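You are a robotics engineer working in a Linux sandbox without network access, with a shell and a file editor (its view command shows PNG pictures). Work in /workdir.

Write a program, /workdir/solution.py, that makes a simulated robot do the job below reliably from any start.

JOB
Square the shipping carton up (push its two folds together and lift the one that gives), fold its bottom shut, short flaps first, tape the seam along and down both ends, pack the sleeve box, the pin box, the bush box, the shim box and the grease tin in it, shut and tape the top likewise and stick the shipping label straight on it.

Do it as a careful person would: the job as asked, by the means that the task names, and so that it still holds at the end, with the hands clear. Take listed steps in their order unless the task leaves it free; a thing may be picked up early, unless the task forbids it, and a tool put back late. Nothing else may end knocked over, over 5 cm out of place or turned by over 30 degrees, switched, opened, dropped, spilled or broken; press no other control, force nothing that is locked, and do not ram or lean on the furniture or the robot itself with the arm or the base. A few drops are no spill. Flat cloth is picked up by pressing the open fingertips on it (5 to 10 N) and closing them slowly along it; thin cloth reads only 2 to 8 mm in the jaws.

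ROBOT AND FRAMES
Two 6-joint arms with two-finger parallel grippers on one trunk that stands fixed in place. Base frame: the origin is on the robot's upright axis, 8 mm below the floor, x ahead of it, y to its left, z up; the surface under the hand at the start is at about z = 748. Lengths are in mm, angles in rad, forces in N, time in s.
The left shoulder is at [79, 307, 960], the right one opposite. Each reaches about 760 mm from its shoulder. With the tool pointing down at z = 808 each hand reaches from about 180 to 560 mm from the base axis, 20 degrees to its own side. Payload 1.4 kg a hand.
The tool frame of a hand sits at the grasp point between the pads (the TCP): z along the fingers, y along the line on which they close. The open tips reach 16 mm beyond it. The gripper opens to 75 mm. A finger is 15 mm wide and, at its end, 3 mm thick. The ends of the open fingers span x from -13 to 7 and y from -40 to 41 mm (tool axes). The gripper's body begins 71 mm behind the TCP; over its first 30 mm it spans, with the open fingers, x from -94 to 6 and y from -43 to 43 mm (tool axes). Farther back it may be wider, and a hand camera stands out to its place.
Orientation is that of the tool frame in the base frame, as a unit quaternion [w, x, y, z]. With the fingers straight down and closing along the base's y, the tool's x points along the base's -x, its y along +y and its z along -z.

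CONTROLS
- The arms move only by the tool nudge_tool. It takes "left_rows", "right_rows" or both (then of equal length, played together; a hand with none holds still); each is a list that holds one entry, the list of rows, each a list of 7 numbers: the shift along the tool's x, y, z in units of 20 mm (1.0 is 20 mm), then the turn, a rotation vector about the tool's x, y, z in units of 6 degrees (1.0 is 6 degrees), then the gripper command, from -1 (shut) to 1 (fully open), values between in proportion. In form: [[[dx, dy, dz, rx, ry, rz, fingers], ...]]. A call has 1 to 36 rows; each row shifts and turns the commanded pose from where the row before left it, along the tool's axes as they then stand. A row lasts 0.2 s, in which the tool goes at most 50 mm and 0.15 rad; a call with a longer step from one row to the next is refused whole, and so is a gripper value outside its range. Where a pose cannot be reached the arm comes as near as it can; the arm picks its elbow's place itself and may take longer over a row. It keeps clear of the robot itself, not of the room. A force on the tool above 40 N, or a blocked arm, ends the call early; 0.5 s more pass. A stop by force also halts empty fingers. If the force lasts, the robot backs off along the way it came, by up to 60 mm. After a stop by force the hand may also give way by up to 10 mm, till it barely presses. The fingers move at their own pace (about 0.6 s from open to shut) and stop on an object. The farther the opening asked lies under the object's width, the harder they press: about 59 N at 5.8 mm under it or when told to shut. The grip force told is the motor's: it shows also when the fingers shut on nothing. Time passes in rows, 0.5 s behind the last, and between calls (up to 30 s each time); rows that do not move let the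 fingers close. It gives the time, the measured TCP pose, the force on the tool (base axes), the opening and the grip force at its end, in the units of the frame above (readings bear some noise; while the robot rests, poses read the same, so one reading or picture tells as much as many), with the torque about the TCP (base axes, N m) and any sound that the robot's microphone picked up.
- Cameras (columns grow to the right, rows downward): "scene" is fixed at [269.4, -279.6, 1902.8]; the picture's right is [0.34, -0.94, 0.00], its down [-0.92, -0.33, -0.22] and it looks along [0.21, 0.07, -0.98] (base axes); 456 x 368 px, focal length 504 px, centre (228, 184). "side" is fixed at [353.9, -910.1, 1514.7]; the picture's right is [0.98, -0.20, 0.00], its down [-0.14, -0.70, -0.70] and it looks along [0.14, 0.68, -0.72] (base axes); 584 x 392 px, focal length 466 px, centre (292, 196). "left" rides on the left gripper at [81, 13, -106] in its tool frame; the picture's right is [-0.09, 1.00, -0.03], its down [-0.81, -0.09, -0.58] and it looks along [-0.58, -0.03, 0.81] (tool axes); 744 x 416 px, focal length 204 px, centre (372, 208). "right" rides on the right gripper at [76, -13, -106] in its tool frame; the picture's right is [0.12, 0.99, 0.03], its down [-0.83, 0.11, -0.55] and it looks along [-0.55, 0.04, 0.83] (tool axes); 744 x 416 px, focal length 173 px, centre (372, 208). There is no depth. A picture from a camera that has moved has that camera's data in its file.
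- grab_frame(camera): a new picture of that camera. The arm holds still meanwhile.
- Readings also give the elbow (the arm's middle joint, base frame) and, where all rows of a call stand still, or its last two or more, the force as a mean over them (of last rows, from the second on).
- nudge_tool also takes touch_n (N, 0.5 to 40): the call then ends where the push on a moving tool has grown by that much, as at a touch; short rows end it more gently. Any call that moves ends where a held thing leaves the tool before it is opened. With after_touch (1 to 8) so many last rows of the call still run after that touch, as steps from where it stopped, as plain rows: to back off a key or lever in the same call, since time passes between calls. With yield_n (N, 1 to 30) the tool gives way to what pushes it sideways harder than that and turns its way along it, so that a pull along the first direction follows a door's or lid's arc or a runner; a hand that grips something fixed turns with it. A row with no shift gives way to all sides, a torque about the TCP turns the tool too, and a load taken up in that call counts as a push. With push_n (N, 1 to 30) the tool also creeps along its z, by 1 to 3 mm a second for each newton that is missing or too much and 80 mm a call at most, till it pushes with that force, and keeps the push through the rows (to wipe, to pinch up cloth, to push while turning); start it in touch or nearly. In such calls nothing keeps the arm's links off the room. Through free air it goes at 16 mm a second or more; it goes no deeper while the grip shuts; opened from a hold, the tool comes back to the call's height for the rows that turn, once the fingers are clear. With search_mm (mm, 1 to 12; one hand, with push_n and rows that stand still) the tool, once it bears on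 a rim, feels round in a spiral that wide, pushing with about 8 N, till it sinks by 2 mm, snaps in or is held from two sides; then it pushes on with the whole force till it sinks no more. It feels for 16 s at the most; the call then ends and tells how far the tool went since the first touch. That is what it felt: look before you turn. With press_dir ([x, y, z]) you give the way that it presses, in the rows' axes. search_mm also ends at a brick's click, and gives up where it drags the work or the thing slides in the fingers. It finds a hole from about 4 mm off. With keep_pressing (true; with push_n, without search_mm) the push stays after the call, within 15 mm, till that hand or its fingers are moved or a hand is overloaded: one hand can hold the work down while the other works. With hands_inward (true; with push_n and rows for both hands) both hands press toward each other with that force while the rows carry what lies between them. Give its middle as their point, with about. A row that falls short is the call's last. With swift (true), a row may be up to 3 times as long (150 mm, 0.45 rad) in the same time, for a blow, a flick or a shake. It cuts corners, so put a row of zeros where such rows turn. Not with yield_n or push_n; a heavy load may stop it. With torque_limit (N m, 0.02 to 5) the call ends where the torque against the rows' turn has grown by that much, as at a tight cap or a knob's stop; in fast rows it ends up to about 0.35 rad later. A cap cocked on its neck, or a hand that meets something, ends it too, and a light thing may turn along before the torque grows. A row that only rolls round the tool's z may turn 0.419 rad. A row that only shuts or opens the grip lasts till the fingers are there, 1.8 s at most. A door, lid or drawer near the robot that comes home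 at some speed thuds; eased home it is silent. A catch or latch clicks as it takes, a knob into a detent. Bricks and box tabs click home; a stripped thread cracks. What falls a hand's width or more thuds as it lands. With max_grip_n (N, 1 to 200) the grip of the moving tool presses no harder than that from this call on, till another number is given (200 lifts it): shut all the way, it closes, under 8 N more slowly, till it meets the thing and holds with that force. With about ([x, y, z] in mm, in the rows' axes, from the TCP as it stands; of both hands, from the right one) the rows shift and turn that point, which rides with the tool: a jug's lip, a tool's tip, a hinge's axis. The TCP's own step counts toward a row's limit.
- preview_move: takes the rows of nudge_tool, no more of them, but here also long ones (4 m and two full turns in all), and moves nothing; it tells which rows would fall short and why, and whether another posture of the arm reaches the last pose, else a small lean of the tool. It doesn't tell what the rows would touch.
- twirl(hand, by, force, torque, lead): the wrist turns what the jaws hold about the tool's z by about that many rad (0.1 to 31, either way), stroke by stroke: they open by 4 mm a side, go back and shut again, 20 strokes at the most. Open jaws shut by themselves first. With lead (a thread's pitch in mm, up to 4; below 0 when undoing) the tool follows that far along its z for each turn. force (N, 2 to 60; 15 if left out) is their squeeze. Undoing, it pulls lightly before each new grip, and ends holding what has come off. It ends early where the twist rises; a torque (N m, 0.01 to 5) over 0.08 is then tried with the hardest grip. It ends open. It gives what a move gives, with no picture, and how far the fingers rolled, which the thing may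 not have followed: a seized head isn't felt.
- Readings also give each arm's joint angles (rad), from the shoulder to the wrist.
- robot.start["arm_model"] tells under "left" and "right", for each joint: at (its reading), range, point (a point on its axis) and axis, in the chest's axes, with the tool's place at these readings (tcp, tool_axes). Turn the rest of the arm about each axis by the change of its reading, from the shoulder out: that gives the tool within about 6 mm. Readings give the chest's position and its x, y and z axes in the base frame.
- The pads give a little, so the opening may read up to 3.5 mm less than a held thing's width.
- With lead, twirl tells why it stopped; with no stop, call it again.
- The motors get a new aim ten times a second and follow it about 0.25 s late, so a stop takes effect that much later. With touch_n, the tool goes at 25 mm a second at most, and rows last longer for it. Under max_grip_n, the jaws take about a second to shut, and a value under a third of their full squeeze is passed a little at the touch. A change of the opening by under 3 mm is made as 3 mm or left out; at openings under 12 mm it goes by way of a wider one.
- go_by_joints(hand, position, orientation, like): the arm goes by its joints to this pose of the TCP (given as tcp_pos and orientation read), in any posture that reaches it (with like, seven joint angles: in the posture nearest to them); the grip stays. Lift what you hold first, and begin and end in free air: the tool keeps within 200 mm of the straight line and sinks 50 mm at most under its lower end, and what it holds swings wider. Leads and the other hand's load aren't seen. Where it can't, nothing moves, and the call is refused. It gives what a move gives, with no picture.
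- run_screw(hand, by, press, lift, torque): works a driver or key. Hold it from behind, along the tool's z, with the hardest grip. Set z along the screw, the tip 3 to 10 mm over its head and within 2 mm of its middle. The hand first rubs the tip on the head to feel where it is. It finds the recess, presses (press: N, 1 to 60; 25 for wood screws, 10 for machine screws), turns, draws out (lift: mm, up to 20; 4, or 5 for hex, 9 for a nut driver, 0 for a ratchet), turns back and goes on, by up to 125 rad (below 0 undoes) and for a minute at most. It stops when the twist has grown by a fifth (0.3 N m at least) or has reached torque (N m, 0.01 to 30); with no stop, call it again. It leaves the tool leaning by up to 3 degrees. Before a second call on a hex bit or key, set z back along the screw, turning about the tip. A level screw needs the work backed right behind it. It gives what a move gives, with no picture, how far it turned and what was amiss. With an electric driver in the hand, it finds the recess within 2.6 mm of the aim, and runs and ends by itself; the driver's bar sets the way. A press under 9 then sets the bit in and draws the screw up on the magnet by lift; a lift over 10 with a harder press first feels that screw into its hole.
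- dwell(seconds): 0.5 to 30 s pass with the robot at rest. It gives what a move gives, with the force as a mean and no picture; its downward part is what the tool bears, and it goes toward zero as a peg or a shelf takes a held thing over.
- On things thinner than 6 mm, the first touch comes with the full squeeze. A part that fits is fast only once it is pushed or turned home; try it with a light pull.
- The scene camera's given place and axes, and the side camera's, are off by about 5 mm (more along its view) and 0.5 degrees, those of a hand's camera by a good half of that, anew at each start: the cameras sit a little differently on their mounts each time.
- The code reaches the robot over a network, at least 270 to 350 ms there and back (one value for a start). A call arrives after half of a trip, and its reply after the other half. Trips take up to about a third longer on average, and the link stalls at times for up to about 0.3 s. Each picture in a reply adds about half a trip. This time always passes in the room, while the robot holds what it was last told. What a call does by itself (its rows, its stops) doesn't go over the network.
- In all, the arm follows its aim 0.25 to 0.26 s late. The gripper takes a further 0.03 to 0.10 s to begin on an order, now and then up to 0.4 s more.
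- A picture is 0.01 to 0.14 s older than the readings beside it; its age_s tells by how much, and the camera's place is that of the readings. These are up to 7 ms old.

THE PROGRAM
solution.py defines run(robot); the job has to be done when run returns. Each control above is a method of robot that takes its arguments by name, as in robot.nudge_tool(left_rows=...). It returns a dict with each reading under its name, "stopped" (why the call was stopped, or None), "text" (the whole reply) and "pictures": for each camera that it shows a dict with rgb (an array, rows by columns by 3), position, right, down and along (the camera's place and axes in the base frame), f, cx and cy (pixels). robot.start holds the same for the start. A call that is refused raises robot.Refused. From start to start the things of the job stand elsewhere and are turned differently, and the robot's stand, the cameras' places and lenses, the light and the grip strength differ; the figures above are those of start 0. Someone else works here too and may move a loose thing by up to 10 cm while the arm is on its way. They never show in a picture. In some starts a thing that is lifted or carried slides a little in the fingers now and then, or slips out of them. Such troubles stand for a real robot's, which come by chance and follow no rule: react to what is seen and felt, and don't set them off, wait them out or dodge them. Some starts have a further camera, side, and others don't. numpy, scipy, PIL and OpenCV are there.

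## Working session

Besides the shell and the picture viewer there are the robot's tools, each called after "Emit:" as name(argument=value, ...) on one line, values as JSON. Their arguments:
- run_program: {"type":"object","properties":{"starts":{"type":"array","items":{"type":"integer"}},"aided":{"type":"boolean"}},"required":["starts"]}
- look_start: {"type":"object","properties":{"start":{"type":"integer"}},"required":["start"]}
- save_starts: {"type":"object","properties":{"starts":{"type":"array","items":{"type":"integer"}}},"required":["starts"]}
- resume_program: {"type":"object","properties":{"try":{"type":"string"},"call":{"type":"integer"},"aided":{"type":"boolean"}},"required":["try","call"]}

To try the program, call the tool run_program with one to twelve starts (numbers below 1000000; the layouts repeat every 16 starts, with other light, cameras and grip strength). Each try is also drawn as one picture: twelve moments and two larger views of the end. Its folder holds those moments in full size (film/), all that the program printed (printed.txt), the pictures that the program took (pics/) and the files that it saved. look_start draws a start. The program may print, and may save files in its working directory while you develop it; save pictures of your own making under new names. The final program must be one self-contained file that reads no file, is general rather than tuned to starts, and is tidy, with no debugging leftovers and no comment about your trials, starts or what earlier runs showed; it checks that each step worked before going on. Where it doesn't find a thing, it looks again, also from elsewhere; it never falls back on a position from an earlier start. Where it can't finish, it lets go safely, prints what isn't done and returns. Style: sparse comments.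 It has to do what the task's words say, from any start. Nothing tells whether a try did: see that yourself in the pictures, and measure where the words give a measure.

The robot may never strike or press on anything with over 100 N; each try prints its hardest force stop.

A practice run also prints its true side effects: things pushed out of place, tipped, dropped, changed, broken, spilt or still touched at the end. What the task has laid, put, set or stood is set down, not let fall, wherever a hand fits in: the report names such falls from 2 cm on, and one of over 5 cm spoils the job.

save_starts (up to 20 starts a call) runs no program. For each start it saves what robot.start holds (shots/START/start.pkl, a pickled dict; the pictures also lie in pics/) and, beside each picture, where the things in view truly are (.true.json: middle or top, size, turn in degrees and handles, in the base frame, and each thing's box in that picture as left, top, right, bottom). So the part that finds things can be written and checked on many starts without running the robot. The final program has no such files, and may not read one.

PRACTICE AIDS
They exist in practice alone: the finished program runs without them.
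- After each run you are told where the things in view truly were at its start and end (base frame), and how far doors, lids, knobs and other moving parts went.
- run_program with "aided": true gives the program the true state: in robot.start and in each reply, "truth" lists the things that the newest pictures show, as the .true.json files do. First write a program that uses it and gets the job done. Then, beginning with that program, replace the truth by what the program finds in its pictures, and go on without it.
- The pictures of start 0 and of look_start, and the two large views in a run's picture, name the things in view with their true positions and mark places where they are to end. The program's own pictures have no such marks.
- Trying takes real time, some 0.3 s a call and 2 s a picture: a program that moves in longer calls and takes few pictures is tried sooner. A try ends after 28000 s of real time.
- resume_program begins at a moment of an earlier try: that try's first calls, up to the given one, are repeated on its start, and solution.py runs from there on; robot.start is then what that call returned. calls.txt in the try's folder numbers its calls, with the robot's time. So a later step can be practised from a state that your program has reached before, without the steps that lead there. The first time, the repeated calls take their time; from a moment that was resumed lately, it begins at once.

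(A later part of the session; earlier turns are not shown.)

```bash
cd /workdir && cat src/base.py src/motion.py
```

```text
import contextlib
import copy
import functools
import math
import re

import cv2
import numpy as np
from scipy.spatial.distance import cdist
from scipy.spatial.transform import Rotation

DEG = math.pi / 180
EX, EY, EZ = np.eye(3)
SIGN = {"left": -1, "right": 1}
LIMITS = np.array([[-2.583, 3.019], [-1.535, 2.059], [0.035, 3.054],
                   [-1.535, 1.535], [0.035, 3.106], [-2.059, 2.059]])
UPPER, FORE, FORE_BEND, WRIST = 264.0, 252.24, 0.2401, 74.0
HAND = np.array([44.0, 0.0, 166.3])
STIFFNESS = np.array([80.0, 80.0, 80.0, 10.0, 10.0, 10.0])
WRIST_DELAY = np.array([0, 0, 0, 0.6, 0.6, 0.6])
GEAR_GIVE = np.array([0.0008, 0.0012, 0.0006, 0.007, 0.009, 0.008])


class Failure(Exception):
    pass


class NoRoom(Failure):
    pass


class Missed(Failure):
    """A thing was not where it was thought to be, or has left the fingers."""


class Rehearsal(Exception):
    """Hands over the plan of a step in place of doing it."""


def vec(*values):
    return np.array(values, float)


def unit(v):
    return np.asarray(v, float) / np.linalg.norm(v)


def cross(a, b):
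    return a[..., (1, 2, 0)] * b[..., (2, 0, 1)] - a[..., (2, 0, 1)] * b[..., (1, 2, 0)]


def wrap(angle, period=2 * math.pi):
    return (angle + period / 2) % period - period / 2


def turn(rotvec):
    return cv2.Rodrigues(np.asarray(rotvec, float))[0]


def turn_of(R):
    return Rotation.from_matrix(R).as_rotvec()


def frame(z, x):
    z = unit(z)
    x = unit(x - (x @ z) * z)
    return np.column_stack([x, cross(z, x), z])


def arm_points(side, q):
    s = SIGN[side]
    radial = vec(math.cos(q[0]), s * math.sin(q[0]), 0)
    points = [vec(60, -300 * s, 960) + 20 * radial]
    for length, a in ((UPPER, q[1]), (FORE, q[1] + q[2] - FORE_BEND), (WRIST, q[1] + q[2] + q[3])):
        points.append(points[-1] + length * (math.sin(a) * radial + math.cos(a) * EZ))
    return points


def forward(side, q):
    s = SIGN[side]
    R = (turn(s * q[0] * EZ) @ turn((q[1] + q[2] + q[3]) * EY)
         @ turn(s * (q[4] - math.pi / 2) * EX) @ turn(s * q[5] * EZ))
    return arm_points(side, q)[-1] + R @ HAND, R


def inverse(side, p, R):
    s = SIGN[side]
    w = p - R @ HAND - (60, -300 * s, 960)
    heading = math.atan2(w[1], w[0])
    c, n = math.cos(heading), math.sin(heading)
    M = np.array([[c, n, 0], [-n, c, 0], [0, 0, 1]]) @ R
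    pitch = math.atan2(M[0, 2], M[2, 2]) % (2 * math.pi)
    lean = -math.asin(max(-1, min(1, M[1, 2])))
    roll = math.atan2(M[1, 0], M[1, 1])
    r = math.hypot(w[0], w[1]) - 20 - WRIST * math.sin(pitch)
    h = w[2] - WRIST * math.cos(pitch)
    cosine = (r * r + h * h - UPPER ** 2 - FORE ** 2) / (2 * UPPER * FORE)
    bend = math.acos(max(-1, cosine)) if cosine < 1 else 3 * (1 - cosine)
    shoulder = math.atan2(r, h) - math.atan2(FORE * math.sin(bend), UPPER + FORE * math.cos(bend))
    elbow = bend + FORE_BEND
    return vec(s * heading, shoulder, elbow, pitch - shoulder - elbow, math.pi / 2 + s * lean, s * roll)


def margin(q):
    """How far (rad) the joints stay from their ends, from the stretched arm and from a wrist on the first axis."""
    out = UPPER * math.sin(q[1]) + FORE * math.sin(q[1] + q[2] - FORE_BEND) + WRIST * math.sin(q[1] + q[2] + q[3])
    return min((q - LIMITS[:, 0]).min(), (LIMITS[:, 1] - q).min(), q[2] - FORE_BEND - 0.25, (out - 40) / 100)


def jacobian(side, q):
    """Shift (mm) and turn of the tool for each joint's turn."""
    s = SIGN[side]
    p, R = forward(side, q)
    shoulder, elbow, wrist, hand = arm_points(side, q)
    across = vec(-s * math.sin(q[0]), math.cos(q[0]), 0)
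    axes = np.array([s * EZ, across, across, across, s * cross(across, hand - wrist) / WRIST, s * R[:, 2]])
    origins = np.array([(60, -300 * s, 960), shoulder, elbow, wrist, hand, hand])
    return np.vstack([cross(axes, p - origins).T, axes.T])


def gravity(side, q):
    """Torque (N m) of the arm's own weight at each joint."""
    shoulder, elbow, wrist, hand = arm_points(side, q)
    p, R = forward(side, q)
    arms = np.array([(shoulder + elbow) / 2, (elbow + wrist) / 2, hand, p + R @ vec(-35, 0, -95)]) - p
    wrenches = np.c_[np.zeros((4, 2)), -np.ones(4), -arms[:, 1], arms[:, 0], np.zeros(4)]
    carried = np.arange(6) < vec(2, 3, 4, 6)[:, None]
    return vec(12.2, 8.3, 7.5, 6.9) @ (wrenches @ jacobian(side, q) * carried) / 1000
TIP = vec(2, 0, 15.5)
FINGER_EDGE = TIP, EY
NO_PUSH = np.zeros(3)
MOST_STRAIN = 0.37


class Arm:
    """One arm's wanted pose, and the command that gets the soft joints there against friction and load."""

    idle, edge, load = False, FINGER_EDGE, None

    def __init__(self, side, rig, reply):
        self.side, self.rig = side, rig
        self.read(reply)
        self.opening = self.gap
        self.unload()
        self.relax()

    @property
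    def aim(self):
        return self.rig.tool(self.side, self.wanted)

    @property
    def p(self):
        return self.rig.tool(self.side, self.joints)[0]

    @property
    def R(self):
        return self.rig.tool(self.side, self.joints)[1]

    @property
    def tip(self):
        return self.p + self.R @ self.edge[0]

    def read(self, reply):
        self.joints = np.delete(vec(*reply[self.side + "_joint angles"]), 2)
        self.gap = reply[self.side + "_finger_gap"]
        self.force = vec(*reply.get(self.side + "_mean force", reply[self.side + "_ft_force"]))

    def unload(self):
        self.load, self.burden, self.carried = None, (0.0, np.zeros(3)), np.zeros((0, 4))

    def relax(self):
        self.push = np.zeros(3)
        self.wanted = self.command = self.joints
        self.lead = np.zeros(6)

    def friction(self):
        load = np.abs(gravity(self.side, self.wanted))
        return (vec(5, 4, 4, 7, 7, 9) + vec(0, 1.9, 1.7, 5, 22, 0) * load) / 1000

    def step(self, p, R, opening, push):
        q = self.rig.posture(self.side, p, R)
        band = np.maximum(self.friction(), np.abs(self.lead) - 0.3 * np.abs(q - self.wanted))
        self.lead = np.clip(self.lead + 5 * (q - self.wanted), -band, band)
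        ahead = WRIST_DELAY * (q - self.wanted)
        self.wanted, self.opening, self.push, self.idle = q, opening, push, False
        strain = self.strain(q, R, push)
        strain /= max(1, np.abs(strain).max() / MOST_STRAIN)
        return np.r_[np.clip(q + ahead + self.lead + strain, *(LIMITS + (0.02, -0.02)).T), opening]

    def strain(self, q, R, push):
        weight, centre = self.burden
        wrench = np.r_[push + weight * EZ, cross(R @ centre, weight * EZ) + cross(R @ self.edge[0], push)]
        return wrench @ jacobian(self.side, q) / 1000 * (1 / STIFFNESS + GEAR_GIVE)

    def correct(self):
        miss = self.wanted - self.joints
        lead = np.where(miss * self.lead > 0, self.lead + miss, 0.7 * np.sign(miss) * self.friction())
        lead = np.sign(miss) * np.clip(np.abs(lead), 0.7 * self.friction(), 3 * self.friction() + 0.01)
        self.lead = np.where(np.abs(miss) > vec(2, 2, 2, 4, 4, 10) / 1000, lead, self.lead)

    def row(self, order):
        (p, R), (p2, R2) = forward(self.side, self.command), forward(self.side, order)
        return [*(R.T @ (p2 - p) / 20).tolist(), *(turn_of(R.T @ R2) / (6 * DEG)).tolist(),
                float(np.clip(order[6] / 37.5 - 1, -1, 1))]


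class Body:
    def __init__(self, robot):
        self.robot, self.last, self.heard = robot, robot.start, []
        self.rig = Rig(robot.start)
        self.arms = {side: Arm(side, self.rig, robot.start) for side in SIGN}
        self.left, self.right = self.arms["left"], self.arms["right"]

    def play(self, tracks, **options):
        """Plays equally long lists of (position, rotation, opening, push); gives the reason of a stop."""
        arms = [self.arms[side] for side in tracks]
        rows = []
        for steps in zip(*tracks.values()):
            orders = [arm.step(*step) for arm, step in zip(arms, steps)]
            whole = np.array([arm.row(order) for arm, order in zip(arms, orders)])
            size = np.linalg.norm(whole[:, :6].reshape(-1, 2, 3), axis=2) / (2.35, 1.35)
            for remaining in range(1 + int(size.max()), 0, -1):
                rows.append([])
                for arm, order in zip(arms, orders):
                    part = np.r_[arm.command + (order[:6] - arm.command) / remaining, order[6]]
                    rows[-1].append(arm.row(part))
                    arm.command = part[:6]
        for first in range(0, len(rows), 36):
            batch = zip(*rows[first:first + 36])
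            self.last = self.robot.nudge_tool(**{side + "_rows": [list(own)] for side, own in zip(tracks, batch)},
                                              **options)
            self.heard += re.findall(r"\b(?:rip|snap)\b", self.last["text"])
            for arm in self.arms.values():
                arm.read(self.last)
            stop = self.last["stopped"] or "out of reach" * ("out of reach" in self.last["text"])
            if stop:
                self.anchor()
            for arm in self.arms.values():
                if arm.load and arm.gap < arm.load.width - 9:
                    raise Missed(f"the {arm.load.name} has slipped out of the fingers")
            if stop:
                return stop

    def anchor(self):
        """Makes the commands known again after a call that was cut short."""
        for arm in self.arms.values():
            arm.relax()
            p, R = forward(arm.side, arm.command)
            with contextlib.suppress(self.robot.Refused):
                arm.read(self.robot.go_by_joints(hand=arm.side, position=p.tolist(), like=np.insert(arm.command, 2, 0).tolist(),
                                                 orientation=np.roll(Rotation.from_matrix(R).as_quat(), 1).tolist()))

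    def move(self, speed=150, spin=0.6, rest=0, **request):
        """Goes straight through the waypoints given as left= and right=; see at()."""
        paths = {side: request.pop(side) for side in SIGN if side in request}
        paths = {side: [path] if isinstance(path, tuple) else path for side, path in paths.items()}
        tracks = {side: [] for side in paths}
        here = {side: (*self.arms[side].aim, self.arms[side].opening, self.arms[side].push) for side in paths}
        for k in range(max(map(len, paths.values()))):
            goal = {side: [old if new is None else new for old, new in zip(here[side], at(*path[min(k, len(path) - 1)]))]
                    for side, path in paths.items()}
            twist = {side: turn_of(here[side][1].T @ goal[side][1]) for side in paths}
            seconds = max(max(np.linalg.norm(goal[s][0] - here[s][0]) / speed, np.linalg.norm(twist[s]) / spin,
                              np.linalg.norm(goal[s][3] - here[s][3]) / 20) for s in paths)
            count = max(1, math.ceil(seconds / 0.2 - 1e-6))
            for side in paths:
                (p, R, _, push), (p2, _, opening, push2) = here[side], goal[side]
                tracks[side] += [(p + t * (p2 - p), R @ turn(t * twist[side]), opening, push + t * (push2 - push))
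                                 for t in np.arange(1, count + 1) / count]
            here = goal
        return self.play({side: track + track[-1:] * rest for side, track in tracks.items()}, **request)

    def go(self, arm, *path, **options):
        return self.move(**{arm.side: list(path)}, **options)

    def both(self, path, **options):
        return self.move(**{side: [poses[side] for poses in path] for side in SIGN}, **options)

    def grip(self, arm, opening, **options):
        return self.go(arm, at(opening=opening), **options)

    def release(self, arm, opening):
        """Opens the fingers once the arm is slack, so that it does not spring."""
        for _ in range(2):
            if np.linalg.norm(arm.p - arm.aim[0]) > 7:
                self.go(arm, at(arm.p, arm.R), speed=60, rest=1)
        self.grip(arm, opening, max_grip_n=200)

    def settle(self, *arms, within=1.5, tries=4):
        for _ in range(tries):
            arms = [arm for arm in arms if np.linalg.norm(arm.p - arm.aim[0]) > within]
            if not arms:
                break
            for arm in arms:
                arm.correct()
            self.move(rest=1, **{arm.side: at() for arm in arms})

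    def swing(self, **paths):
        """Goes through free air by these waypoints, with evenly turning joints."""
        tracks = {}
        for side, path in paths.items():
            q, opening, track = self.arms[side].wanted, self.arms[side].opening, []
            for point in [path] if isinstance(path, tuple) else path:
                p, R, new, _ = at(*point)
                opening = opening if new is None else new
                change = self.rig.posture(side, p, R) - q
                twists = np.array([jacobian(side, q + t * change) @ change for t in (0, 0.5, 1)])
                count = 1 + int((np.linalg.norm(twists.reshape(3, 2, 3), axis=2) / (44, 0.13)).max())
                track += [(*self.rig.tool(side, q + t * change), opening, np.zeros(3))
                          for t in np.arange(1, count + 1) / count]
                q = q + change
            tracks[side] = track
        count = max(map(len, tracks.values())) + 2
        return self.play({side: track + track[-1:] * (count - len(track)) for side, track in tracks.items()})


def at(p=None, R=None, opening=None, push=None):
    """A waypoint: pose, opening (mm) and the force (N) to exert there. What is left out stays as it is."""
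    return p, R, opening, push


def hand(ahead, tilt=0.0, lean=0.0, roll=0.0):
    """The tool pointing down, rolled, leant to the left and then tilted toward the level direction ahead (degrees)."""
    return frame(EZ, ahead) @ turn(-tilt * DEG * EY) @ turn(lean * DEG * EX) @ turn(math.pi * EY) @ turn(roll * DEG * EZ)


def tip_at(point, R, opening=0, tip=TIP):
    return point - R @ tip, R, opening


def shifted(pose, shift):
    return (pose[0] + shift, *pose[1:])


def level(heading):
    return vec(math.cos(heading * DEG), math.sin(heading * DEG), 0)
```

```bash
cd /workdir && cat src/things.py
```

```text
CARD, LENGTH, WIDTH, FLAP, INSET = 3.7, 220.0, 150.0, 76.4, 3.0
HALF_HEIGHT = (48.1, 44.1, 48.1, 44.1)
CARTON_RIM = BROWN, ROOM


def panels(opening, flaps=np.zeros((2, 4))):
    """Walls and flaps, seen from the front wall's outer middle: x along it, y to the top, z to the back wall."""
    side = WIDTH * vec(math.cos(opening), 0, math.sin(opening))
    a, b = vec(-LENGTH / 2, 0, CARD), vec(LENGTH / 2, 0, CARD)
    creases = [a, b, b + side, a + side, a]
    bodies = []
    for k, half in enumerate(HALF_HEIGHT):
        run = creases[k + 1] - creases[k]
        along = unit(run)
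        out = vec(along[2], 0, -along[0])
        bodies.append(block(creases[k] - half * EY, run, 2 * half * EY, CARD * out))
        for end, angles in zip((-EY, EY), flaps):
            c, s = math.cos(angles[k]), math.sin(angles[k])
            face = s * end + c * out
            bodies.append(block(creases[k] + INSET * along + half * end + CARD / 2 * (out - face),
                                run - 2 * INSET * along, FLAP * (c * end - s * out), CARD * face))
    return np.array(bodies)


def flat_carton(x):
    return vec(x[0], x[1], 0) + panels(2 * DEG) @ turn(x[2] * EZ).T


def on_flap(hinge, angle, radius, off):
    (_, middle, out), c, s = hinge, math.cos(angle * DEG), math.sin(angle * DEG)
    return middle + radius * (c * EZ - s * out) + (CARD / 2 + off) * (s * EZ + c * out)


class Carton:
    """Its middle and axes (as in panels), its opening and its flaps: bottom, top by front, right, back, left."""

    def __init__(self, p, R, opening=2):
        self.p, self.R, self.opening, self.flaps = p, R, opening * DEG, np.zeros((2, 4))

    def bodies(self, opening=None, flaps=None):
        own = panels(self.opening if opening is None else opening, self.flaps if flaps is None else flaps)
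        return self.p + (own - own[::3].mean((0, 1))) @ self.R.T

    def solid(self):
        bodies = self.bodies()
        return np.insert(np.linspace(bodies[:, :4:2], bodies[:, 4::2], 7).reshape(-1, 3), 3, 4, axis=1)

    def origin(self):
        return self.bodies()[0].mean(0) - CARD / 2 * self.R[:, 2]

    @property
    def lying(self):
        return abs(self.R[2, 1]) < 0.5

    @property
    def upper(self):
        return int(self.R[2, 1] > 0)

    @property
    def seam(self):
        """The long direction, to the right."""
        return self.R[:, 0] * np.sign(-self.R[1, 0])

    @property
    def ahead(self):
        return cross(EZ, self.seam)

    def placed(self, x, y, heading, table, tip=0):
        """The same carton, tipped away (degrees) and set down elsewhere."""
        other = copy.copy(self)
        other.R = turn(self.turn_to(heading) * EZ) @ turn(-tip * DEG * self.seam) @ self.R
        other.p = vec(x, y, table + self.p[2] - other.bodies()[..., 2].min())
        return other

    def opened(self, degrees):
        other = copy.copy(self)
        other.opening = degrees * DEG
        other.p = self.p + self.origin() - other.origin()
        return other

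    def turn_to(self, heading):
        return wrap(heading * DEG - math.atan2(self.ahead[1], self.ahead[0]))

    def hinge(self, toward):
        """The number of the upper flap that faces this way, its crease's point nearest the middle, and its normal."""
        walls = self.bodies()[::3]
        k = int(np.argmax((walls[:, 1] - walls[:, 0]) @ toward))
        out = unit(walls[k, 1] - walls[k, 0])
        return k, self.p + (walls[k].mean(0) - self.p) @ out * out + HALF_HEIGHT[k] * EZ, out

    def cover(self, views, places, yaw=0.0):
        """From 1 where the views show card wherever the carton would be, with its middle at these places, to -1."""
        points = 0.92 * (self.solid()[:, :3] - self.p) @ turn(yaw * EZ).T
        found = evidence(views, places[..., None, :] + points, *CARTON_RIM, 2)
        return found.sum(-1) / (np.abs(found).sum(-1) + 10)

    def seek(self, views, reach=160):
        grid, yaws = level_grid(self.p, reach, 10), np.arange(-36, 37, 6) * DEG
        scores = np.array([self.cover(views, grid, yaw) for yaw in yaws])
        best = np.unravel_index(scores.argmax(), scores.shape)
        self.p, self.R = grid[best[1:]], turn(yaws[best[0]] * EZ) @ self.R

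    def track(self, views, opening=0.05, flaps=0.0):
        def shape(x):
            bodies = (self.bodies(x[3], x[4:].reshape(2, 4)) - self.p) @ turn(x[2] * EZ).T
            return bodies + (x[0], x[1], -bodies[..., 2].min())

        guess = np.r_[self.p[:2], 0, self.opening, self.flaps.ravel()]
        spread = np.r_[15, 15, 0.15, opening, np.ravel(flaps + 0 * self.flaps)] + 1e-3
        x, seen = fit(views, shape, guess, spread, CARTON_RIM, (20, 14, 9, 6, 4, 2.5, 2.5))
        self.p = shape(x)[::3].mean((0, 1)) + views[0].rig.table * EZ
        self.R, self.opening, self.flaps = turn(x[2] * EZ) @ self.R, x[3], x[4:].reshape(2, 4)
        return seen


def cuboid(x, y, z):
    low, high = np.transpose([x, y, z])
    return low + CORNERS * (high - low)


def cylinder(x, y, radius, z):
    angles = np.arange(20) * math.pi / 10
    return np.array([(x + radius * math.cos(a), y + radius * math.sin(a), end) for a in angles for end in z])


class Thing:
    """A rigid thing on the table. Its shape is what the arms keep off, its looks are what the cameras find."""

    grip, cell, ground, scale, guesses, astray = 200, 5, TABLE | BROWN, 1.0, 1, False

    def bodies(self):
        return self.p + self.scale * np.array(self.shape) @ self.R.T

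    def solid(self):
        return placed(self.balls, self.p, self.R)

    def moved(self, p, R):
        other = copy.copy(self)
        other.p, other.R = p, R
        return other

    def held(self, hold, opening, up=0):
        return self.p + self.R @ hold[0] + up * EZ, self.R @ hold[1], opening

    def field(self, views, points):
        return evidence(views, points, self.colour, self.ground, 2)

    def seat(self, view, p, R, hold):
        """How the thing sits between the fingers of the tool at this pose."""
        def slid(x):
            axes = hold[1] @ turn(x[2] * EY)
            return hold[0] + axes @ (x[0], 0, x[1]), axes

        def shape(x):
            point, axes = slid(x)
            return [p - view.rig.table * EZ + (self.scale * body - point) @ axes @ R.T for body in self.looks]

        x, seen = fit([view], shape, (0, 0, 0), (6, 6, 0.1), (self.colour, self.ground | ROOM | PALE), (25, 18, 12, 7, 4, 3))
        note("  seat", x / (1, 1, DEG), round(seen, 2))
        return slid(x) if seen > 0.25 and (np.abs(x) > (3, 4, self.play)).any() else hold

    def top(self):
        low, high = self.looks[0].min(0), self.looks[0].max(0)
        return self.p + self.scale / 2 * (low + high + level_grid(EZ, 0.7, 0.14) * (high - low)) @ self.R.T

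    def seek(self, views, centre, reach, allowed, yaws):
        """Takes the likeliest place within reach of a point, and tells how well it matches."""
        table = views[0].rig.table
        grid = level_grid(vec(*centre[:2], table + self.level), reach, self.cell)
        score, x, y, yaw = match(self.field(views, grid), grid, [self.scale * body for body in self.looks],
                                 yaws * DEG, allowed(grid))
        self.p, self.R = vec(x, y, table), turn(yaw * EZ)
        return score

    def track(self, views, growth=0.0):
        """Refines the place by the outline, and tells which share of that is seen."""
        def shape(x):
            return [vec(x[0], x[1], 0) + x[3] * body @ (turn(x[2] * EZ) @ self.R).T for body in self.looks]

        x, seen = fit(views, shape, (*self.p[:2], 0, self.scale), (8, 8, 0.13, growth + 1e-4),
                      (self.colour, self.ground), (14, 10, 7, 5, 3.5, 2.5))
        self.p, self.R, self.scale = vec(x[0], x[1], views[0].rig.table), turn(x[2] * EZ) @ self.R, np.clip(x[3], 0.91, 1.09)
        return seen - 2 * abs(x[3] - self.scale)


class Bench(Thing):
    """The table, with the wall to its left."""

    name, colour, ground, level, cell, yaws = "table", TABLE, ROOM | DARK | PALE, 0, 15, range(-20, 21, 2)
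    looks = [cuboid((-350, 350), (-700, 700), (-25, 0))]
    shape = looks + [cuboid((-1000, 350), (900, 1000), (0, 900))]

    def inland(self, points):
        return ((350, 700) - np.abs((points - self.p) @ self.R)[..., :2]).min(-1)


class Leaflet(Thing):
    name, colour, ground, level, cell, yaws = "leaflet", PALE, ROOM, 8, 10, range(-130, -49, 4)
    looks = [block(vec(-213, 0, 0), 426 * EX, vec(0, 152, 264), vec(0, 2.6, -1.5))]
    shape = looks + [cuboid((-213, 213), (25, 400), (0, 40))]


class Label(Thing):
    """The label on its feeder; it stands out toward -y."""

    name, colour, ground, level, cell, yaws = "label", PALE, ROOM | BROWN | DARK, 75, 4, range(-150, -29, 6)
    looks = [cuboid((-38, 38), (-57, 57), (75, 75.5))]
    shape = [cuboid((-60, 60), (-33, 85), (0, 75)), cuboid((-38, 38), (-57, -30), (73, 77))]

    def field(self, views, points):
        return (super().field(views, points) + evidence(views, points - 65 * EZ, DARK, TABLE | BROWN | PALE, 0.5)) / 2


ROLLER, HANDLE = vec(141.5, -50.5, 29), vec(-50, -17.5, 24)


class Gun(Thing):
    name, colour, level, yaws, guesses, weight = "tape gun", RED | ORANGE | YELLOW, 29, range(-180, 180, 6), 6, 4.1
    width, wide, play, holds = 22, 60, 2.5 * DEG, ((20, -180, -32), (42, 180, 32))
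    looks = [cuboid((-153, -27), (-28, -7), (10, 48)), cylinder(35, 7, 55, (4, 54)),
             block(vec(76, 43, 5), vec(66, -76, 0), vec(0.4, 0.3, 0), 48 * EZ)]
    shape = ([cuboid((-153, -18), (-29, -6), (0, 48)), cuboid((80, 154), (-62, -17), (0, 55))]
             + [vec(35, 7, 0) + cuboid((-55, 55), (-23, 23), (0, 57)) @ turn(a * DEG * EZ).T for a in (0, 45, 90, 135)])
    balls = np.vstack([np.linspace((-140, -17, 29, 22), (-30, -17, 29, 22), 5),
                       [(*point, 18) for point in cylinder(35, 7, 38, (19, 40)).reshape(10, 4, 3)[:, :2].reshape(-1, 3)],
                       [(x, y, z, 10) for x, y in ((141.5, -50.5), (122, -34), (100, -25)) for z in (12, 29, 46)]])

    def track(self, views, *doubts):
        seen = super().track(views, *doubts)
        handle = self.p + np.linspace((-145, -17.5, 29), (-60, -17.5, 29), 12) @ self.R.T
        return seen * (1 + evidence(views, handle, RED | ORANGE, YELLOW | self.ground).mean()) / 2

    @staticmethod
    def hold(tilt, heading, lean=0):
        return HANDLE, hand(EX, tilt, lean, 180 * (heading > 0))


class Item(Thing):
    grip, level, cell, play, holds = 15, 15, 3, 6 * DEG, ((-20, -180, -14), (48, 180, 14))

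    def __init__(self, name, size, hue, weight):
        self.name, self.usual_size, self.hue, self.weight, self.round = name, vec(*size), hue, weight, size[0] == size[1]
        self.colour, (self.yaws, self.guesses) = hue | PALE, ([0], 1) if self.round else (range(0, 180, 9), 4)
        self.shape = [(CORNERS - (0.5, 0.5, 0)) * size]
        self.looks = [cylinder(0, 0, size[0] / 2, (0, size[2]))] if self.round else self.shape

    @property
    def size(self):
        return self.scale * self.usual_size

    @property
    def width(self):
        return self.size[1]

    @property
    def wide(self):
        return min(75, self.width + 22)

    @property
    def balls(self):
        radius = self.size[2] / 2
        grid = [np.linspace(-1, 1, 2 + int(length / 30)) * (length / 2 - 0.7 * radius) for length in self.size[:2]]
        return np.array([(x, y, radius, radius) for x in grid[0] for y in grid[1]])

    def field(self, views, points):
        body = evidence(views, points, self.colour, YELLOW | ORANGE | RED | BLUE | self.ground, 1.5)
        weight = np.maximum(body + 0.3, 0.01)
        tinted = cv2.blur(weight * evidence(views, points, self.hue, PALE), (15, 15)) / cv2.blur(weight, (15, 15))
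        usual = 0.85 if self.round or self.hue == PALE else -0.15
        return np.minimum(body, 2.2 - 3 * np.abs(tinted - usual))

    def hold(self, tilt, heading, lean=0, offset=0):
        ahead = level(heading if self.round else 180 * (heading > 0))
        R = hand(ahead, tilt, lean)
        return (self.size[2] - 6 - abs(lean) / 5) * EZ + offset * (self.size[0] - self.size[1]) / 3.3 * ahead - R @ vec(-1, 0, 8), R


def goods():
    return [Item("shim box", (60, 44, 26), BLUE, 0.7), Item("grease tin", (50, 50, 30), RED | ORANGE, 0.7),
            Item("sleeve box", (86, 52, 28), YELLOW, 2.0), Item("pin box", (86, 44, 28), ORANGE | RED, 2.0),
            Item("bush box", (66, 52, 32), PALE, 2.0)]
```

```bash
cd /workdir && cat src/plan.py; cat exp/all.py; cat build.py
```

```text
FINGER = np.vstack([np.linspace((5.5, 1.5, 14, 1.5), (2, 5.5, -20, 5.5), 7), np.linspace((-1.5, 1.5, 14, 1.5), (-28, 5.5, -20, 5.5), 8),
                    np.linspace((-13, 5, -15, 5), (-22, 9, -40, 9), 3), np.linspace((0, 7, -30, 7), (-8, 16, -58, 16), 3),
                    np.linspace((-36, 7, -30, 7), (-45, 16, -58, 16), 3), [(-28, 16, -58, 16), (-62, 10, -54, 10), (-82, 10, -62, 10)]])
PALM = np.vstack([[(x, y, -81, 14) for x in np.linspace(-85, -4, 5) for y in np.linspace(-34, 34, 4)],
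                  np.linspace((-44, 0, -105, 31), (-44, 0, -185, 33), 4), np.linspace((0, 0, -127, 13), (70, 0, -127, 13), 5)])


@functools.lru_cache
def hand_balls(opening):
    """The hand as balls (x, y, z, radius) in the tool's axes."""
    finger = FINGER + (0, opening / 2, 0, 0)
    return np.vstack([finger, finger * (1, -1, 1, 1), PALM, [(88, y, -120, 20) for y in (-14, 14)]])


def arm_balls(side, q):
    shoulder, elbow, wrist, hand = arm_points(side, q)
    radial, pitch = vec(math.cos(q[0]), SIGN[side] * math.sin(q[0]), 0), q[1] + q[2]
    bow = elbow - 60 * (math.cos(pitch) * radial - math.sin(pitch) * EZ)
    motor = hand - 67 * (math.cos(pitch + q[3]) * radial - math.sin(pitch + q[3]) * EZ)
    shares = np.arange(7)[:, None] / 6
    points = np.vstack([shoulder + shares * (elbow - shoulder), bow + shares * (wrist - bow), (wrist + motor) / 2, motor,
                        (wrist + hand) / 2, (60, -300 * SIGN[side], 930)])
    return np.column_stack([points, [48] + [38] * 5 + [46] + [36] * 8 + [30, 36, 45]])


def placed(balls, p, R):
    return np.column_stack([p + balls[:, :3] @ R.T, balls[:, 3]])


class Room:
    """Blocks that the arms have to keep off."""

    def __init__(self, *groups):
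        blocks = np.concatenate([np.reshape(blocks, (-1, 8, 3)) for blocks in groups])
        edges = (blocks[:, (4, 2, 1)] - blocks[:, :1]).swapaxes(0, 1)
        self.half = np.linalg.norm(edges, axis=2, keepdims=True) / 2
        self.axes = edges / self.half / 2
        self.middle = (self.axes * blocks[:, 0]).sum(2, keepdims=True) + self.half

    def distance(self, balls):
        return self.distances(balls).min()

    def distances(self, balls):
        beyond = np.abs(self.axes @ balls[:, :3].T - self.middle) - self.half
        return (np.sqrt((np.maximum(beyond, 0) ** 2).sum(0)) + np.minimum(beyond.max(0), 0)).min(0) - balls[:, 3]


def ball_distance(a, b):
    return (cdist(a[:, :3], b[:, :3]) - a[:, 3:] - b[:, 3]).min()


LINK_ROOM = vec(0, 0, 0, 20)
STAND = Room([block(vec(-150, -460, 500), deep * EX, 920 * EY, high * EZ) for deep, high in ((280, 402), (297, 350))])


def self_distance(hand, links):
    """How far an arm stays from the stand and from its own shoulder."""
    return min(STAND.distance(hand) - 3, STAND.distance(links[7:-1]) - 28, ball_distance(hand, links[[0, 1, 2, 3, 4, -1]]) + 8)


class Planner(Body):
    def balls(self, arm, q, opening=None):
        own = np.vstack([hand_balls(arm.opening if opening is None else opening), arm.carried])
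        return placed(own, *self.rig.tool(arm.side, q, weight=0)), arm_balls(arm.side, q)

    def partner(self, arm):
        return self.left if arm is self.right else self.right

    def judge(self, arm, blocks, opening=None):
        """A function that tells how far a posture stays from the blocks, the stand and the other arm."""
        room, partner = Room(blocks), self.partner(arm)
        hand2, links2 = self.balls(partner, partner.wanted)
        others = np.vstack([hand2, links2 + LINK_ROOM])

        def clearance(q):
            hand, links = self.balls(arm, q, opening)
            return min(room.distance(np.vstack([hand, self.rig.forearm(arm.side, q)])), self_distance(hand, links),
                       ball_distance(np.vstack([hand, links + LINK_ROOM]), others))
        return clearance

    def comfort(self, blocks, poses, clutter, floor):
        """How freely the arms stand at these poses: 1 is ample, under 0 they touch something or fall short."""
        postures = {side: self.rig.posture(side, *pose[:2], exact=False) for side, pose in poses.items()}
        worst = min(map(margin, postures.values())) / 0.3
        if worst <= floor:
            return worst
        room, real, commanded = Room(blocks, clutter), [], []
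        for side, q in postures.items():
            arm, (p, R, opening, push) = self.arms[side], at(*poses[side])
            own = np.vstack([hand_balls(opening), arm.carried])
            from_tips = np.linalg.norm((own[:, :3] - arm.edge[0]) @ (np.eye(3) - np.outer(*2 * arm.edge[1:])), axis=1)
            hand, links = placed(own, p, R), arm_balls(side, q)
            worst = min(worst, (room.distances(hand) / np.clip(0.12 * from_tips, 1, 15))[from_tips > 14].min(),
                        room.distance(self.rig.forearm(side, q)) / 20, self_distance(hand, links) / 20)
            real.append(np.vstack([hand, links + LINK_ROOM]))
            if push is not None and push.any():
                strain = arm.strain(q, R, push)
                hand, links = placed(own, *forward(side, q + strain)), arm_balls(side, q + strain)
                worst = min(worst, margin(q + strain) / 0.15, self_distance(hand, links) / 20, 4.3 - 4 * np.abs(strain).max() / MOST_STRAIN)
                commanded.append(np.vstack([hand, links + LINK_ROOM]))
        if len(commanded) > 1 and self.right.load:
            worst = min(worst, (ball_distance(*commanded) - 8) / 20)
        return min(worst, ball_distance(*real) / 20) if len(real) > 1 else worst

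    def search(self, plan, low, high, clutter, targets=(0.7, 0.5, 0.35, 0.25, 0.2)):
        """Varies the style of a plan, which yields blocks with poses or ratings, till it is comfortable."""
        clutter = np.array(clutter)

        def rate(style, bound):
            cost, worst = 0.0, 1.0
            for step in plan(*style):
                if isinstance(step, tuple):
                    step = self.comfort(*step, clutter, 1 - (bound - cost) ** (1 / 8))
                cost, worst = cost + max(0, 1 - step) ** 8, min(worst, step)
                if cost >= 0.9999 * bound:
                    return math.inf, worst
            return cost, worst

        low, high, chance = vec(*low), vec(*high), np.random.default_rng(0)
        results, seeds, size = [], [(low + high) / 2], len(low)
        for enough in targets:
            lowest, stride = math.inf, None
            for attempt in range(len(seeds) + 60 * size):
                if attempt < len(seeds):
                    style = seeds[attempt]
                else:
                    if stride is None:
                        reach = min(attempt / 100 + 0.05, chance.choice([0.02, 0.06, 0.15, 0.5]))
                        stride = chance.normal(0, reach, size) * (chance.permutation(size) <= chance.integers(size))
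                    style = np.clip(best + (high - low) * stride, low, high)
                cost, worst = rate(style, lowest)
                if cost < lowest:
                    best, lowest, value = style, cost, worst
                else:
                    stride = None
                if value >= 0.9:
                    break
            results.append((value, *best))
            if max(results)[0] >= enough:
                break
            seeds = chance.uniform(low, high, (25 * size, size))
        return max(results)

    def swept(self, steps, side):
        """The balls of one arm at all poses of a plan."""
        poses = [step[1][side] for step in steps if isinstance(step, tuple) and side in step[1]]
        return np.vstack([np.zeros((0, 4))] + [part for p, R, opening, *_ in poses
                                               for part in self.balls(self.arms[side], self.rig.posture(side, p, R), opening)])

    def adopt(self, plan, found, what, least=0.1):
        """The style that was found for a plan. An idle arm makes way for it."""
        value, *style = found
        note(what, vec(*style), round(value, 2), explain(plan(*style), value))
        if value < least:
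            raise NoRoom(f"there is no room to {what}")
        for arm in self.arms.values():
            other = self.swept(plan(*style), self.partner(arm).side)
            if arm.idle and len(other) and ball_distance(np.vstack(self.balls(arm, arm.wanted)), other) < 60:
                self.withdraw(arm)
        return style

    def route(self, arm, goal, clearance, ample):
        start, side = arm.wanted, arm.side
        ends = [(forward(side, q)[0], min(clearance(q) - 1.5, ample)) for q in (start, goal)]
        tightest = min(0.05, margin(start), margin(goal)) - 0.02

        def free(a, b):
            count = 2 + int(np.abs((b - a) * (500, 500, 400, 250, 180, 120)).max() / 14)
            for t in sorted(np.arange(1, count + 1) / count, key=lambda t: (t * 2.618) % 1):
                q = a + t * (b - a)
                p = forward(side, q)[0]
                needed = min(ample, *(room + 0.2 * np.linalg.norm(p - end) for end, room in ends))
                if margin(q) < tightest or q[1:4].sum() < 0.5 or clearance(q) < needed:
                    return False
            return True

        if free(start, goal):
            return [goal]
        chance = np.random.default_rng(ample)
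        trees = [[(start, None)], [(goal, None)]]
        for attempt in range(3000):
            own, far = trees[attempt % 2], trees[1 - attempt % 2]
            node = own[0 if attempt < 8 else chance.integers(len(own))]
            p, R = forward(side, node[0])
            wild = min(1, attempt // 2 / 12)
            lift = EZ * chance.uniform(1 - wild, 1) - R[:, 2] * chance.uniform(0, wild) + chance.normal(0, 0.4 * wild, 3)
            q = inverse(side, p + 90 * lift, R)
            if attempt > 100 and chance.random() < 0.5:
                q = node[0] + chance.normal((0, -0.15, 0, -0.1, 0, 0), 0.2)
            q = q + chance.uniform(0, wild) * (far[0][0] - q) * (chance.random(6) < 0.3)
            q = np.clip(q, LIMITS[:, 0] + (0.08, 0.08, 0.55, 0.08, 0.08, 0.08), LIMITS[:, 1] - 0.08)
            if not free(node[0], q):
                continue
            own.append((q, node))
            for target in sorted(far, key=lambda n: np.abs(n[0] - q).sum())[:2]:
                if free(q, target[0]):
                    halves = []
                    for link in (own[-1], target):
                        halves.append([])
                        while link:
                            halves[-1].append(link[0])
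                            link = link[1]
                    path = halves[attempt % 2][::-1] + halves[1 - attempt % 2]
                    for k in range(len(path) - 2, 0, -1):
                        if free(path[k - 1], path[k + 1]):
                            del path[k]
                    return path[1:]
        return None

    def travel(self, arm, p, R, opening=None, blocks=None):
        """Goes round everything to a pose."""
        goal, partner = self.rig.posture(arm.side, p, R), self.partner(arm)
        if margin(goal) < -0.02:
            raise Failure(f"the {arm.side} arm does not reach {p.round()}")
        arm.idle = False
        for attempt in range(3):
            gap = ball_distance(np.vstack(self.balls(arm, goal)), np.vstack(self.balls(partner, partner.wanted)))
            if partner.idle and (attempt or gap < 50):
                self.withdraw(partner)
            clearance = self.judge(arm, self.obstacles() if blocks is None else blocks, opening)
            path = clearance(goal) > -6 and self.route(arm, goal, clearance, 18 + 6 * attempt)
            if path and not self.swing(**{arm.side: [(*self.rig.tool(arm.side, q), opening) for q in path]}):
                return
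            note("travel again", arm.side, bool(path), round(clearance(arm.wanted)), round(clearance(goal)))
        raise Failure(f"the {arm.side} arm finds no free way to {p.round()}")

    def withdraw(self, *arms):
        for arm in arms:
            s = SIGN[arm.side]
            home = vec(270, -430 * s, 1000)
            if np.linalg.norm(arm.aim[0] - home) > 20:
                self.travel(arm, home, turn(-0.45 * s * EZ) @ turn(2.9 * EY))
class Job(Common):
    pass
STEPS = "prepare lay_out square stand_up shut seal_bottom turn_over pack shut2 seal_top stick_label finish".split()
#!/usr/bin/env python3
"""build.py exp/X.py [RUN[:start] MARK]: dev solution.py; with RUN MARK embeds the state after that step."""
import sys,glob,base64,zlib,pickle,os
lib=[f for f in ('base','vision','motion','plan','things','sight','handle','job') if os.path.exists(f'/workdir/src/{f}.py')]
parts=[open(f'/workdir/src/{f}.py').read().strip('\n') for f in lib]
if sys.argv[1]=='final':
    import re
    parts.append(open('/workdir/src/main.py').read().strip('\n'))
    parts=[re.sub(r'(?m)^ *(if .*: )?(note|tell|snap)\(.*\)\n','',re.sub(r' *def tell\(.*\n.*\n.*\n\n','',p+'\n')).rstrip('\n') for p in parts]
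else: parts+=[open('/workdir/src/dbg.py').read(),open('/workdir/exp/common.py').read(),open(sys.argv[1]).read()]
if len(sys.argv)>2:
    run,*st=sys.argv[2].split(':');d=glob.glob('/workdir/runs/%03d_*%s'%(int(run),'start'+st[0] if st else ''))[0]
    raw=open(f'{d}/mark_{sys.argv[3]}.pkl','rb').read()
    parts.append(f'RESUME = ({sys.argv[3]!r}, {base64.b64encode(zlib.compress(raw))!r})')
    print('resume try',os.path.basename(d),'call',pickle.loads(raw)[0])
open('/workdir/solution.py','w').write('\n\n\n'.join(parts)+'\n')
compile(open('/workdir/solution.py').read(),'solution.py','exec')
```

```bash
cd /workdir && cat src/vision.py; ./ls_ 090 35 | cut -c1-5000
```

```text
SLACK = [0.3] * 3 + [0.001] * 3, [0.8] * 3 + [0.004] * 3
CORNERS = np.array([[i, j, k] for i in (0, 1) for j in (0, 1) for k in (0, 1)], float)
BROWN, TABLE, ROOM, PALE, DARK, YELLOW, ORANGE, RED, BLUE = (1 << k for k in range(9))


def block(origin, a, b, c):
    return origin + CORNERS @ np.array([a, b, c])


def camera_pose(picture):
    U, _, V = np.linalg.svd(np.array([picture["right"], picture["down"], picture["along"]]).T)
    return vec(*picture["position"]), U @ V


def cluster(values, centre, radii=(0.18, 0.12, 0.08, 0.06)):
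    for radius in radii:
        near = values[np.abs(values - centre) < radius]
        if len(near) > 100:
            centre = complex(np.median(near.real), np.median(near.imag))
    return centre


class Rig:
    """Estimates of the joints' offsets, the seats and tints of the cameras, and the table's height."""

    PART = {"left": slice(0, 17), "right": slice(17, 34), "scene": slice(34, 40)}

    def __init__(self, start):
        self.mount, self.tints = {}, dict.fromkeys(self.PART, (0.01 - 0.06j, 0.2 - 0.34j, -0.24 - 0.23j))
        for side in SIGN:
            p, R = forward(side, np.delete(start[side + "_joint angles"], 2))
            eye, axes = camera_pose(start["pictures"][side])
            self.mount[side] = R.T @ (eye - p), R.T @ axes
        arm = [0.02, 0.03, 0.04, 0.06, 0.03, 0.035, 3, 3, 4, 0.005, 0.005, 0.005, 4, 3, 3, 0.005, 0.006]
        trunk = np.zeros((5, 41))
        trunk[:, 12:17] = trunk[:, 29:34] = np.diag([12, 5, 5, 0.01, 0.025])
        self.state = np.r_[np.zeros(40), 740.0]
        self.weight = np.linalg.inv(np.diag(vec(*arm, *arm, 5, 5, 10, 0.009, 0.009, 0.009, 8) ** 2) + trunk.T @ trunk)

    @property
    def table(self):
        return self.state[-1]

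    def tool(self, side, q, state=None, weight=None):
        """Where the tool truly is at these joint readings."""
        x = (self.state if state is None else state)[self.PART[side]]
        p, R = forward(side, q + x[:6] + GEAR_GIVE * (gravity(side, q) if weight is None else weight))
        lean, foot = turn([x[15], x[16], 0]), vec(60, 0, 900)
        return foot + x[12:15] + lean @ (p - foot), lean @ R

    def forearm(self, side, q):
        x = self.state[self.PART[side]]
        lean, foot = turn([x[15], x[16], 0]), vec(60, 0, 900)
        return placed(arm_balls(side, q + x[:6])[7:-1], foot + x[12:15] - lean @ foot, lean)

    def posture(self, side, p, R, exact=True):
        """The joint readings at which the tool truly has this pose."""
        x = self.state[self.PART[side]]
        lean, foot = turn([x[15], x[16], 0]), vec(60, 0, 900)
        q = inverse(side, foot + lean.T @ (p - foot - x[12:15]), lean.T @ R) - x[:6]
        return q - GEAR_GIVE * gravity(side, q) if exact else q

    def learn_tints(self, views):
        tint, light = np.array([v.tint for v in views]), np.array([v.light for v in views])
        white, card, table = self.tints[views[0].name]
        self.tints[views[0].name] = (cluster(tint[light > np.percentile(light, 96)], white),
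                                     cluster(tint[(light > 40) & (tint.real > 0.08)], card),
                                     cluster(tint[(light > 50) & (tint.real < -0.1) & (tint.imag < -0.08)], table))

    def eye(self, view, state):
        x = state[self.PART[view.name]]
        if view.name == "scene":
            return view.given[0] + x[:3], turn(x[3:]) @ view.given[1]
        p, R = self.tool(view.name, view.joints, state, view.weight)
        seat, axes = self.mount[view.name]
        return p + R @ (seat + x[6:9]), R @ turn(x[9:12]) @ axes


class View:
    def __init__(self, rig, name, picture):
        self.rig, self.name = rig, name
        self.given = camera_pose(picture)
        self.f, self.centre = picture["f"], vec(picture["cx"] - 0.5, picture["cy"] - 0.5)
        self.rgb = cv2.GaussianBlur(np.asarray(picture["rgb"], np.float32), (0, 0), 0.7)
        red, green, blue = np.moveaxis(np.log(self.rgb + 6), 2, 0)
        self.tint, self.light = red - green + 1j * (blue - green), self.rgb.mean(2)
        if name in SIGN:
            seat, axes = rig.mount[name]
            R = self.given[1] @ axes.T
            self.joints = inverse(name, self.given[0] - R @ seat, R)
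            self.weight = gravity(name, self.joints)
        self.p, self.R = rig.eye(self, rig.state)

    def colours(self):
        """The colours that each pixel may have, as bits."""
        white, card, table = self.rig.tints[self.name]
        step, tint = abs(card - white), self.tint - white
        hue, strength, lit = np.angle(tint, deg=True), np.abs(tint) / step, self.light > 22
        green = (np.abs(self.tint - table) < 0.36 * step) & lit
        usual = np.median(self.light[green] if green.mean() > 0.02 else self.light)
        shaded = np.minimum(np.abs(tint - 1.15 * (card - white) - 0.7 * (table - white)), np.abs(tint - 1.55 * (card - white)))
        brown = (np.abs(self.tint - card) < 0.5 * step) | (shaded < 0.4 * step) & (self.light < 0.8 * usual)
        tests = [brown & lit, green, (tint.real < -0.33 * step) & lit | green,
                 (strength < 0.42) & (self.light > usual), (strength < 0.8) & (self.light < 0.75 * usual) & ~green,
                 (np.abs(hue + 84) < 19) & (strength > 1.55), (np.abs(hue + 44) < 25) & (strength > 1.7),
                 (np.abs(hue - 4) < 27) & (strength > 1.2), (np.abs(hue - 135) < 27) & (strength > 1)]
        return sum(test.astype(np.uint16) << k for k, test in enumerate(tests))

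    def colours_at(self, pixels):
        index = np.clip(np.rint(pixels), 0, np.array(self.light.shape[::-1]) - 1).astype(int)
        return self.colours[index[..., 1], index[..., 0]] * self.shows(pixels, 0)

    def project(self, points):
        d = (points - self.p) @ self.R
        return d[..., :2] / np.maximum(d[..., 2:], 5) * self.f + self.centre

    def ray(self, pixels):
        d = (pixels - self.centre) / self.f
        return d @ self.R.T[:2] + self.R[:, 2]

    def on_level(self, pixels, z):
        d = self.ray(pixels)
        return self.p + d * (z - self.p[2]) / np.minimum(d[..., 2:], -1e-3)

    def shows(self, pixels, border=2):
        return ((pixels >= border) & (pixels < np.array(self.rgb.shape[1::-1]) - 1 - border)).all(-1)

    def sample(self, pixels):
        pixels = pixels.astype(np.float32)
        return cv2.remap(self.rgb, pixels[..., 0], pixels[..., 1], cv2.INTER_LINEAR, borderMode=cv2.BORDER_CONSTANT)


def level_grid(centre, reach, cell):
    steps = np.arange(-(reach // cell), reach // cell + 1) * cell
    return centre + steps[None, :, None] * EX + steps[:, None, None] * EY


def evidence(views, points, inside, outside, doubt=1):
    """From 1 where the views show these points in one kind of colour, to -1 for the other."""
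    colours = np.array([view.colours_at(view.project(points)) for view in views])
    pro = (colours & inside > 0).sum(0)
    contra = doubt * ((colours & outside > 0) & (colours & inside == 0)).sum(0)
    return ((pro - contra) / (pro + contra + 0.3)).astype(np.float32)


def match(field, grid, bodies, yaws, allowed=True):
    """The score, place and yaw at which the bodies' footprint stands out best from a field on a level grid."""
    cell = grid[0, 1, 0] - grid[0, 0, 0]
    half = int(max(np.linalg.norm(body[:, :2], axis=1).max() for body in bodies) / cell) + 5
    results = []
    for yaw in yaws:
        inner = np.zeros((2 * half + 1,) * 2, np.uint8)
        for body in bodies:
            cv2.fillConvexPoly(inner, cv2.convexHull(np.rint((body @ turn(yaw * EZ).T)[:, :2] / cell + half).astype(np.int32)), 1)
        ring = cv2.dilate(inner, np.ones((7, 7), np.uint8)) - inner
        scores = cv2.filter2D(field, -1, (2 * inner / inner.sum() - ring / ring.sum()) / 3, borderType=cv2.BORDER_CONSTANT)
        best = np.unravel_index(np.where(allowed, scores, -1).argmax(), scores.shape)
        results.append((scores[best], *grid[best][:2], yaw))
    return max(results)


def outline(view, bodies, spacing=5):
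    """Points on the common outline of convex bodies: two corners, the share between them and the normal."""
    found, hulls, first = [], [], 0
    for body in bodies:
        pixels = view.project(body)
        depth = (body - view.p) @ view.R[:, 2]
        a = cv2.convexHull(pixels.astype(np.float32), returnPoints=False)[:, 0]
        b = np.roll(a, -1)
        length = np.linalg.norm(pixels[b] - pixels[a], axis=1) + 1e-9
        normals = (pixels[b] - pixels[a])[:, ::-1] * (1, -1) / length[:, None]
        hulls.append((normals, (normals * pixels[a]).sum(1)))
        for i, j, count, normal in zip(a, b, np.minimum(length / spacing + 0.5, 40).astype(int), normals):
            if min(depth[i], depth[j]) > 5:
                found += [(first + i, first + j, (k + 0.5) / count, *normal) for k in range(count)]
        first += len(body)
    found = np.array(found).reshape(-1, 5)
    pixels = view.project(between(np.vstack(bodies), found)) + vec(0.05, 5)[:, None, None] * found[:, 3:]
    keep = view.shows(pixels[0], 3)
    for normals, distances in hulls:
        keep &= (pixels @ normals.T - distances).max(2).min(0) > 0
    return found[keep]


def between(corners, marks):
    a, b = corners[..., marks[:, 0].astype(int), :], corners[..., marks[:, 1].astype(int), :]
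    return a + marks[:, 2:3] * (b - a)


def find_edges(view, pixels, normals, reach, rim):
    """How far along each normal the nearest fitting edge lies, and whether there is one."""
    steps = np.arange(-math.ceil(reach) - 3, math.ceil(reach) + 3.1, 0.5)
    lines = pixels[:, None] + steps[:, None] * normals[:, None]
    colours, kinds = view.sample(lines), view.colours_at(lines)
    inner, outer = colours[:, :-12], colours[:, 12:]
    slope = ((colours[:, 4:-8] - colours[:, 8:-4]) * (inner - outer)).sum(2)
    slope /= np.linalg.norm(inner - outer, axis=2) + 1
    peak = (kinds[:, 1:-13] & rim[0] > 0) & (kinds[:, 13:-1] & rim[1] > 0) & (kinds[:, 13:-1] & rim[0] == 0)
    peak &= (slope[:, 1:-1] >= slope[:, :-2]) & (slope[:, 1:-1] > slope[:, 2:])
    best = (peak * slope[:, 1:-1] / (1 + (steps[7:-7] / reach) ** 2)).argmax(1)
    rows = np.arange(len(pixels))
    before, top, after = (slope[rows, best + k] for k in range(3))
    return steps[best + 7] + 0.25 * (before - after) / np.minimum(before - 2 * top + after, -1e-3), peak[rows, best]


def fit(views, shape, guess, spread, rim, reaches, learn=False):
    """Fits the parameters of a shape, and with learn the rig's, to its outline; gives them and the share seen."""
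    rig, guess = views[0].rig, np.asarray(guess, float)
    size, fixed = len(guess), len(rig.state)
    start = np.r_[rig.state, guess, np.zeros(6 * len(views))]
    prior = np.diag(np.r_[np.full(fixed, 1e-3), spread, np.ravel([SLACK[view.name in SIGN] for view in views])] ** -2.0)
    if learn:
        prior[:fixed, :fixed] = rig.weight
    x, own = start.copy(), slice(fixed, fixed + size)
    for reach in reaches:
        table = x[fixed - 1] * EZ
        bodies = [body + table for body in shape(x[own])]
        corners = np.vstack(bodies)
        motion = np.array([0 * corners + EZ] + [(np.vstack(shape(x[own] + d)) + table - corners) / 1e-4
                                                for d in 1e-4 * np.eye(size)])
        systems, seen, expected = [], 0, 1
        for k, view in enumerate(views):
            free = fixed + size + 6 * k + np.arange(6)
            part = np.arange(fixed)[rig.PART[view.name] if learn else slice(0)]
            p, R = rig.eye(view, x)
            nudged = [rig.eye(view, x[:fixed] + 1e-5 * (np.arange(fixed) == i)) for i in part]
            twists = np.reshape([np.r_[p2 - p, (R2 @ R.T)[(2, 0, 1), (1, 2, 0)]] for p2, R2 in nudged], (-1, 6)) / 1e-5
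            view.p, view.R = p + x[free[:3]], turn(x[free[3:]]) @ R
            marks = outline(view, bodies)
            if not len(marks):
                continue
            pixels = view.project(between(corners, marks))
            sides = view.colours_at(pixels + vec(-3, 3)[:, None, None] * marks[:, 3:])
            expected += 0.2 * len(marks) + 0.8 * (sides & (rim[0] | rim[1]) > 0).all(0).sum()
            miss, found = find_edges(view, pixels, marks[:, 3:], reach, rim)
            marks, miss = marks[found], miss[found]
            seen += np.sum(np.abs(miss) < 1.2)
            arm = between(corners, marks) - view.p
            d = arm @ view.R
            pull = np.c_[marks[:, 3:], -(marks[:, 3:] * d[:, :2]).sum(1) / d[:, 2]] * view.f / d[:, 2:] @ view.R.T
            by_eye = -np.c_[pull, np.cross(arm, pull)]
            J = np.c_[by_eye @ twists.T, (between(motion, marks) * pull).sum(2).T, by_eye]
            systems.append((np.r_[part, fixed - 1:fixed + size, free], J, miss))
        step = np.zeros(len(x))
        for scale in (reach, reach / 2, reach / 4, reach / 5):
            H, g = prior.copy(), prior @ (start - x)
            for index, J, miss in systems:
                weight = 1 / (1 + ((miss - J @ step[index]) / scale) ** 2) / max(0.7, reach / 5) ** 2
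                H[np.ix_(index, index)] += J.T * weight @ J
                g[index] += J.T @ (weight * miss)
            step = np.linalg.solve(H, g)
        x += step
    if learn:
        rig.state, rig.weight = x[:fixed], np.linalg.inv(np.linalg.inv(H)[:fixed, :fixed])
    for view in views:
        view.p, view.R = rig.eye(view, rig.state)
    return x[own], seen / expected

#### 090_start35 seal_bottom@322...............(snap) turn_over@445 MISSED the bush box has moved STOP 679 stopped in row 7 (right hand): the held thing left the tool; the commanded pose is now the measured one MISSED the shim box has slipped out of the fingers pack@715(thud) shut2@809 MISSED the tape has not run out whole MISSED the tape has not run out whole MISSED the tape has not run out whole MISSED the tape has not run out whole MISSED the tape has not run out whole FAIL seal_top ['seal_top:2115', 'repeat:1286'] Failure(Missed('the tape has not run out whole')) fail@1125.(snap).(snap)................(snap).(snap).(snap)..............(snap).(snap)...............(snap).(snap).(snap).................(snap).(snap)...............(snap).(snap) 
```

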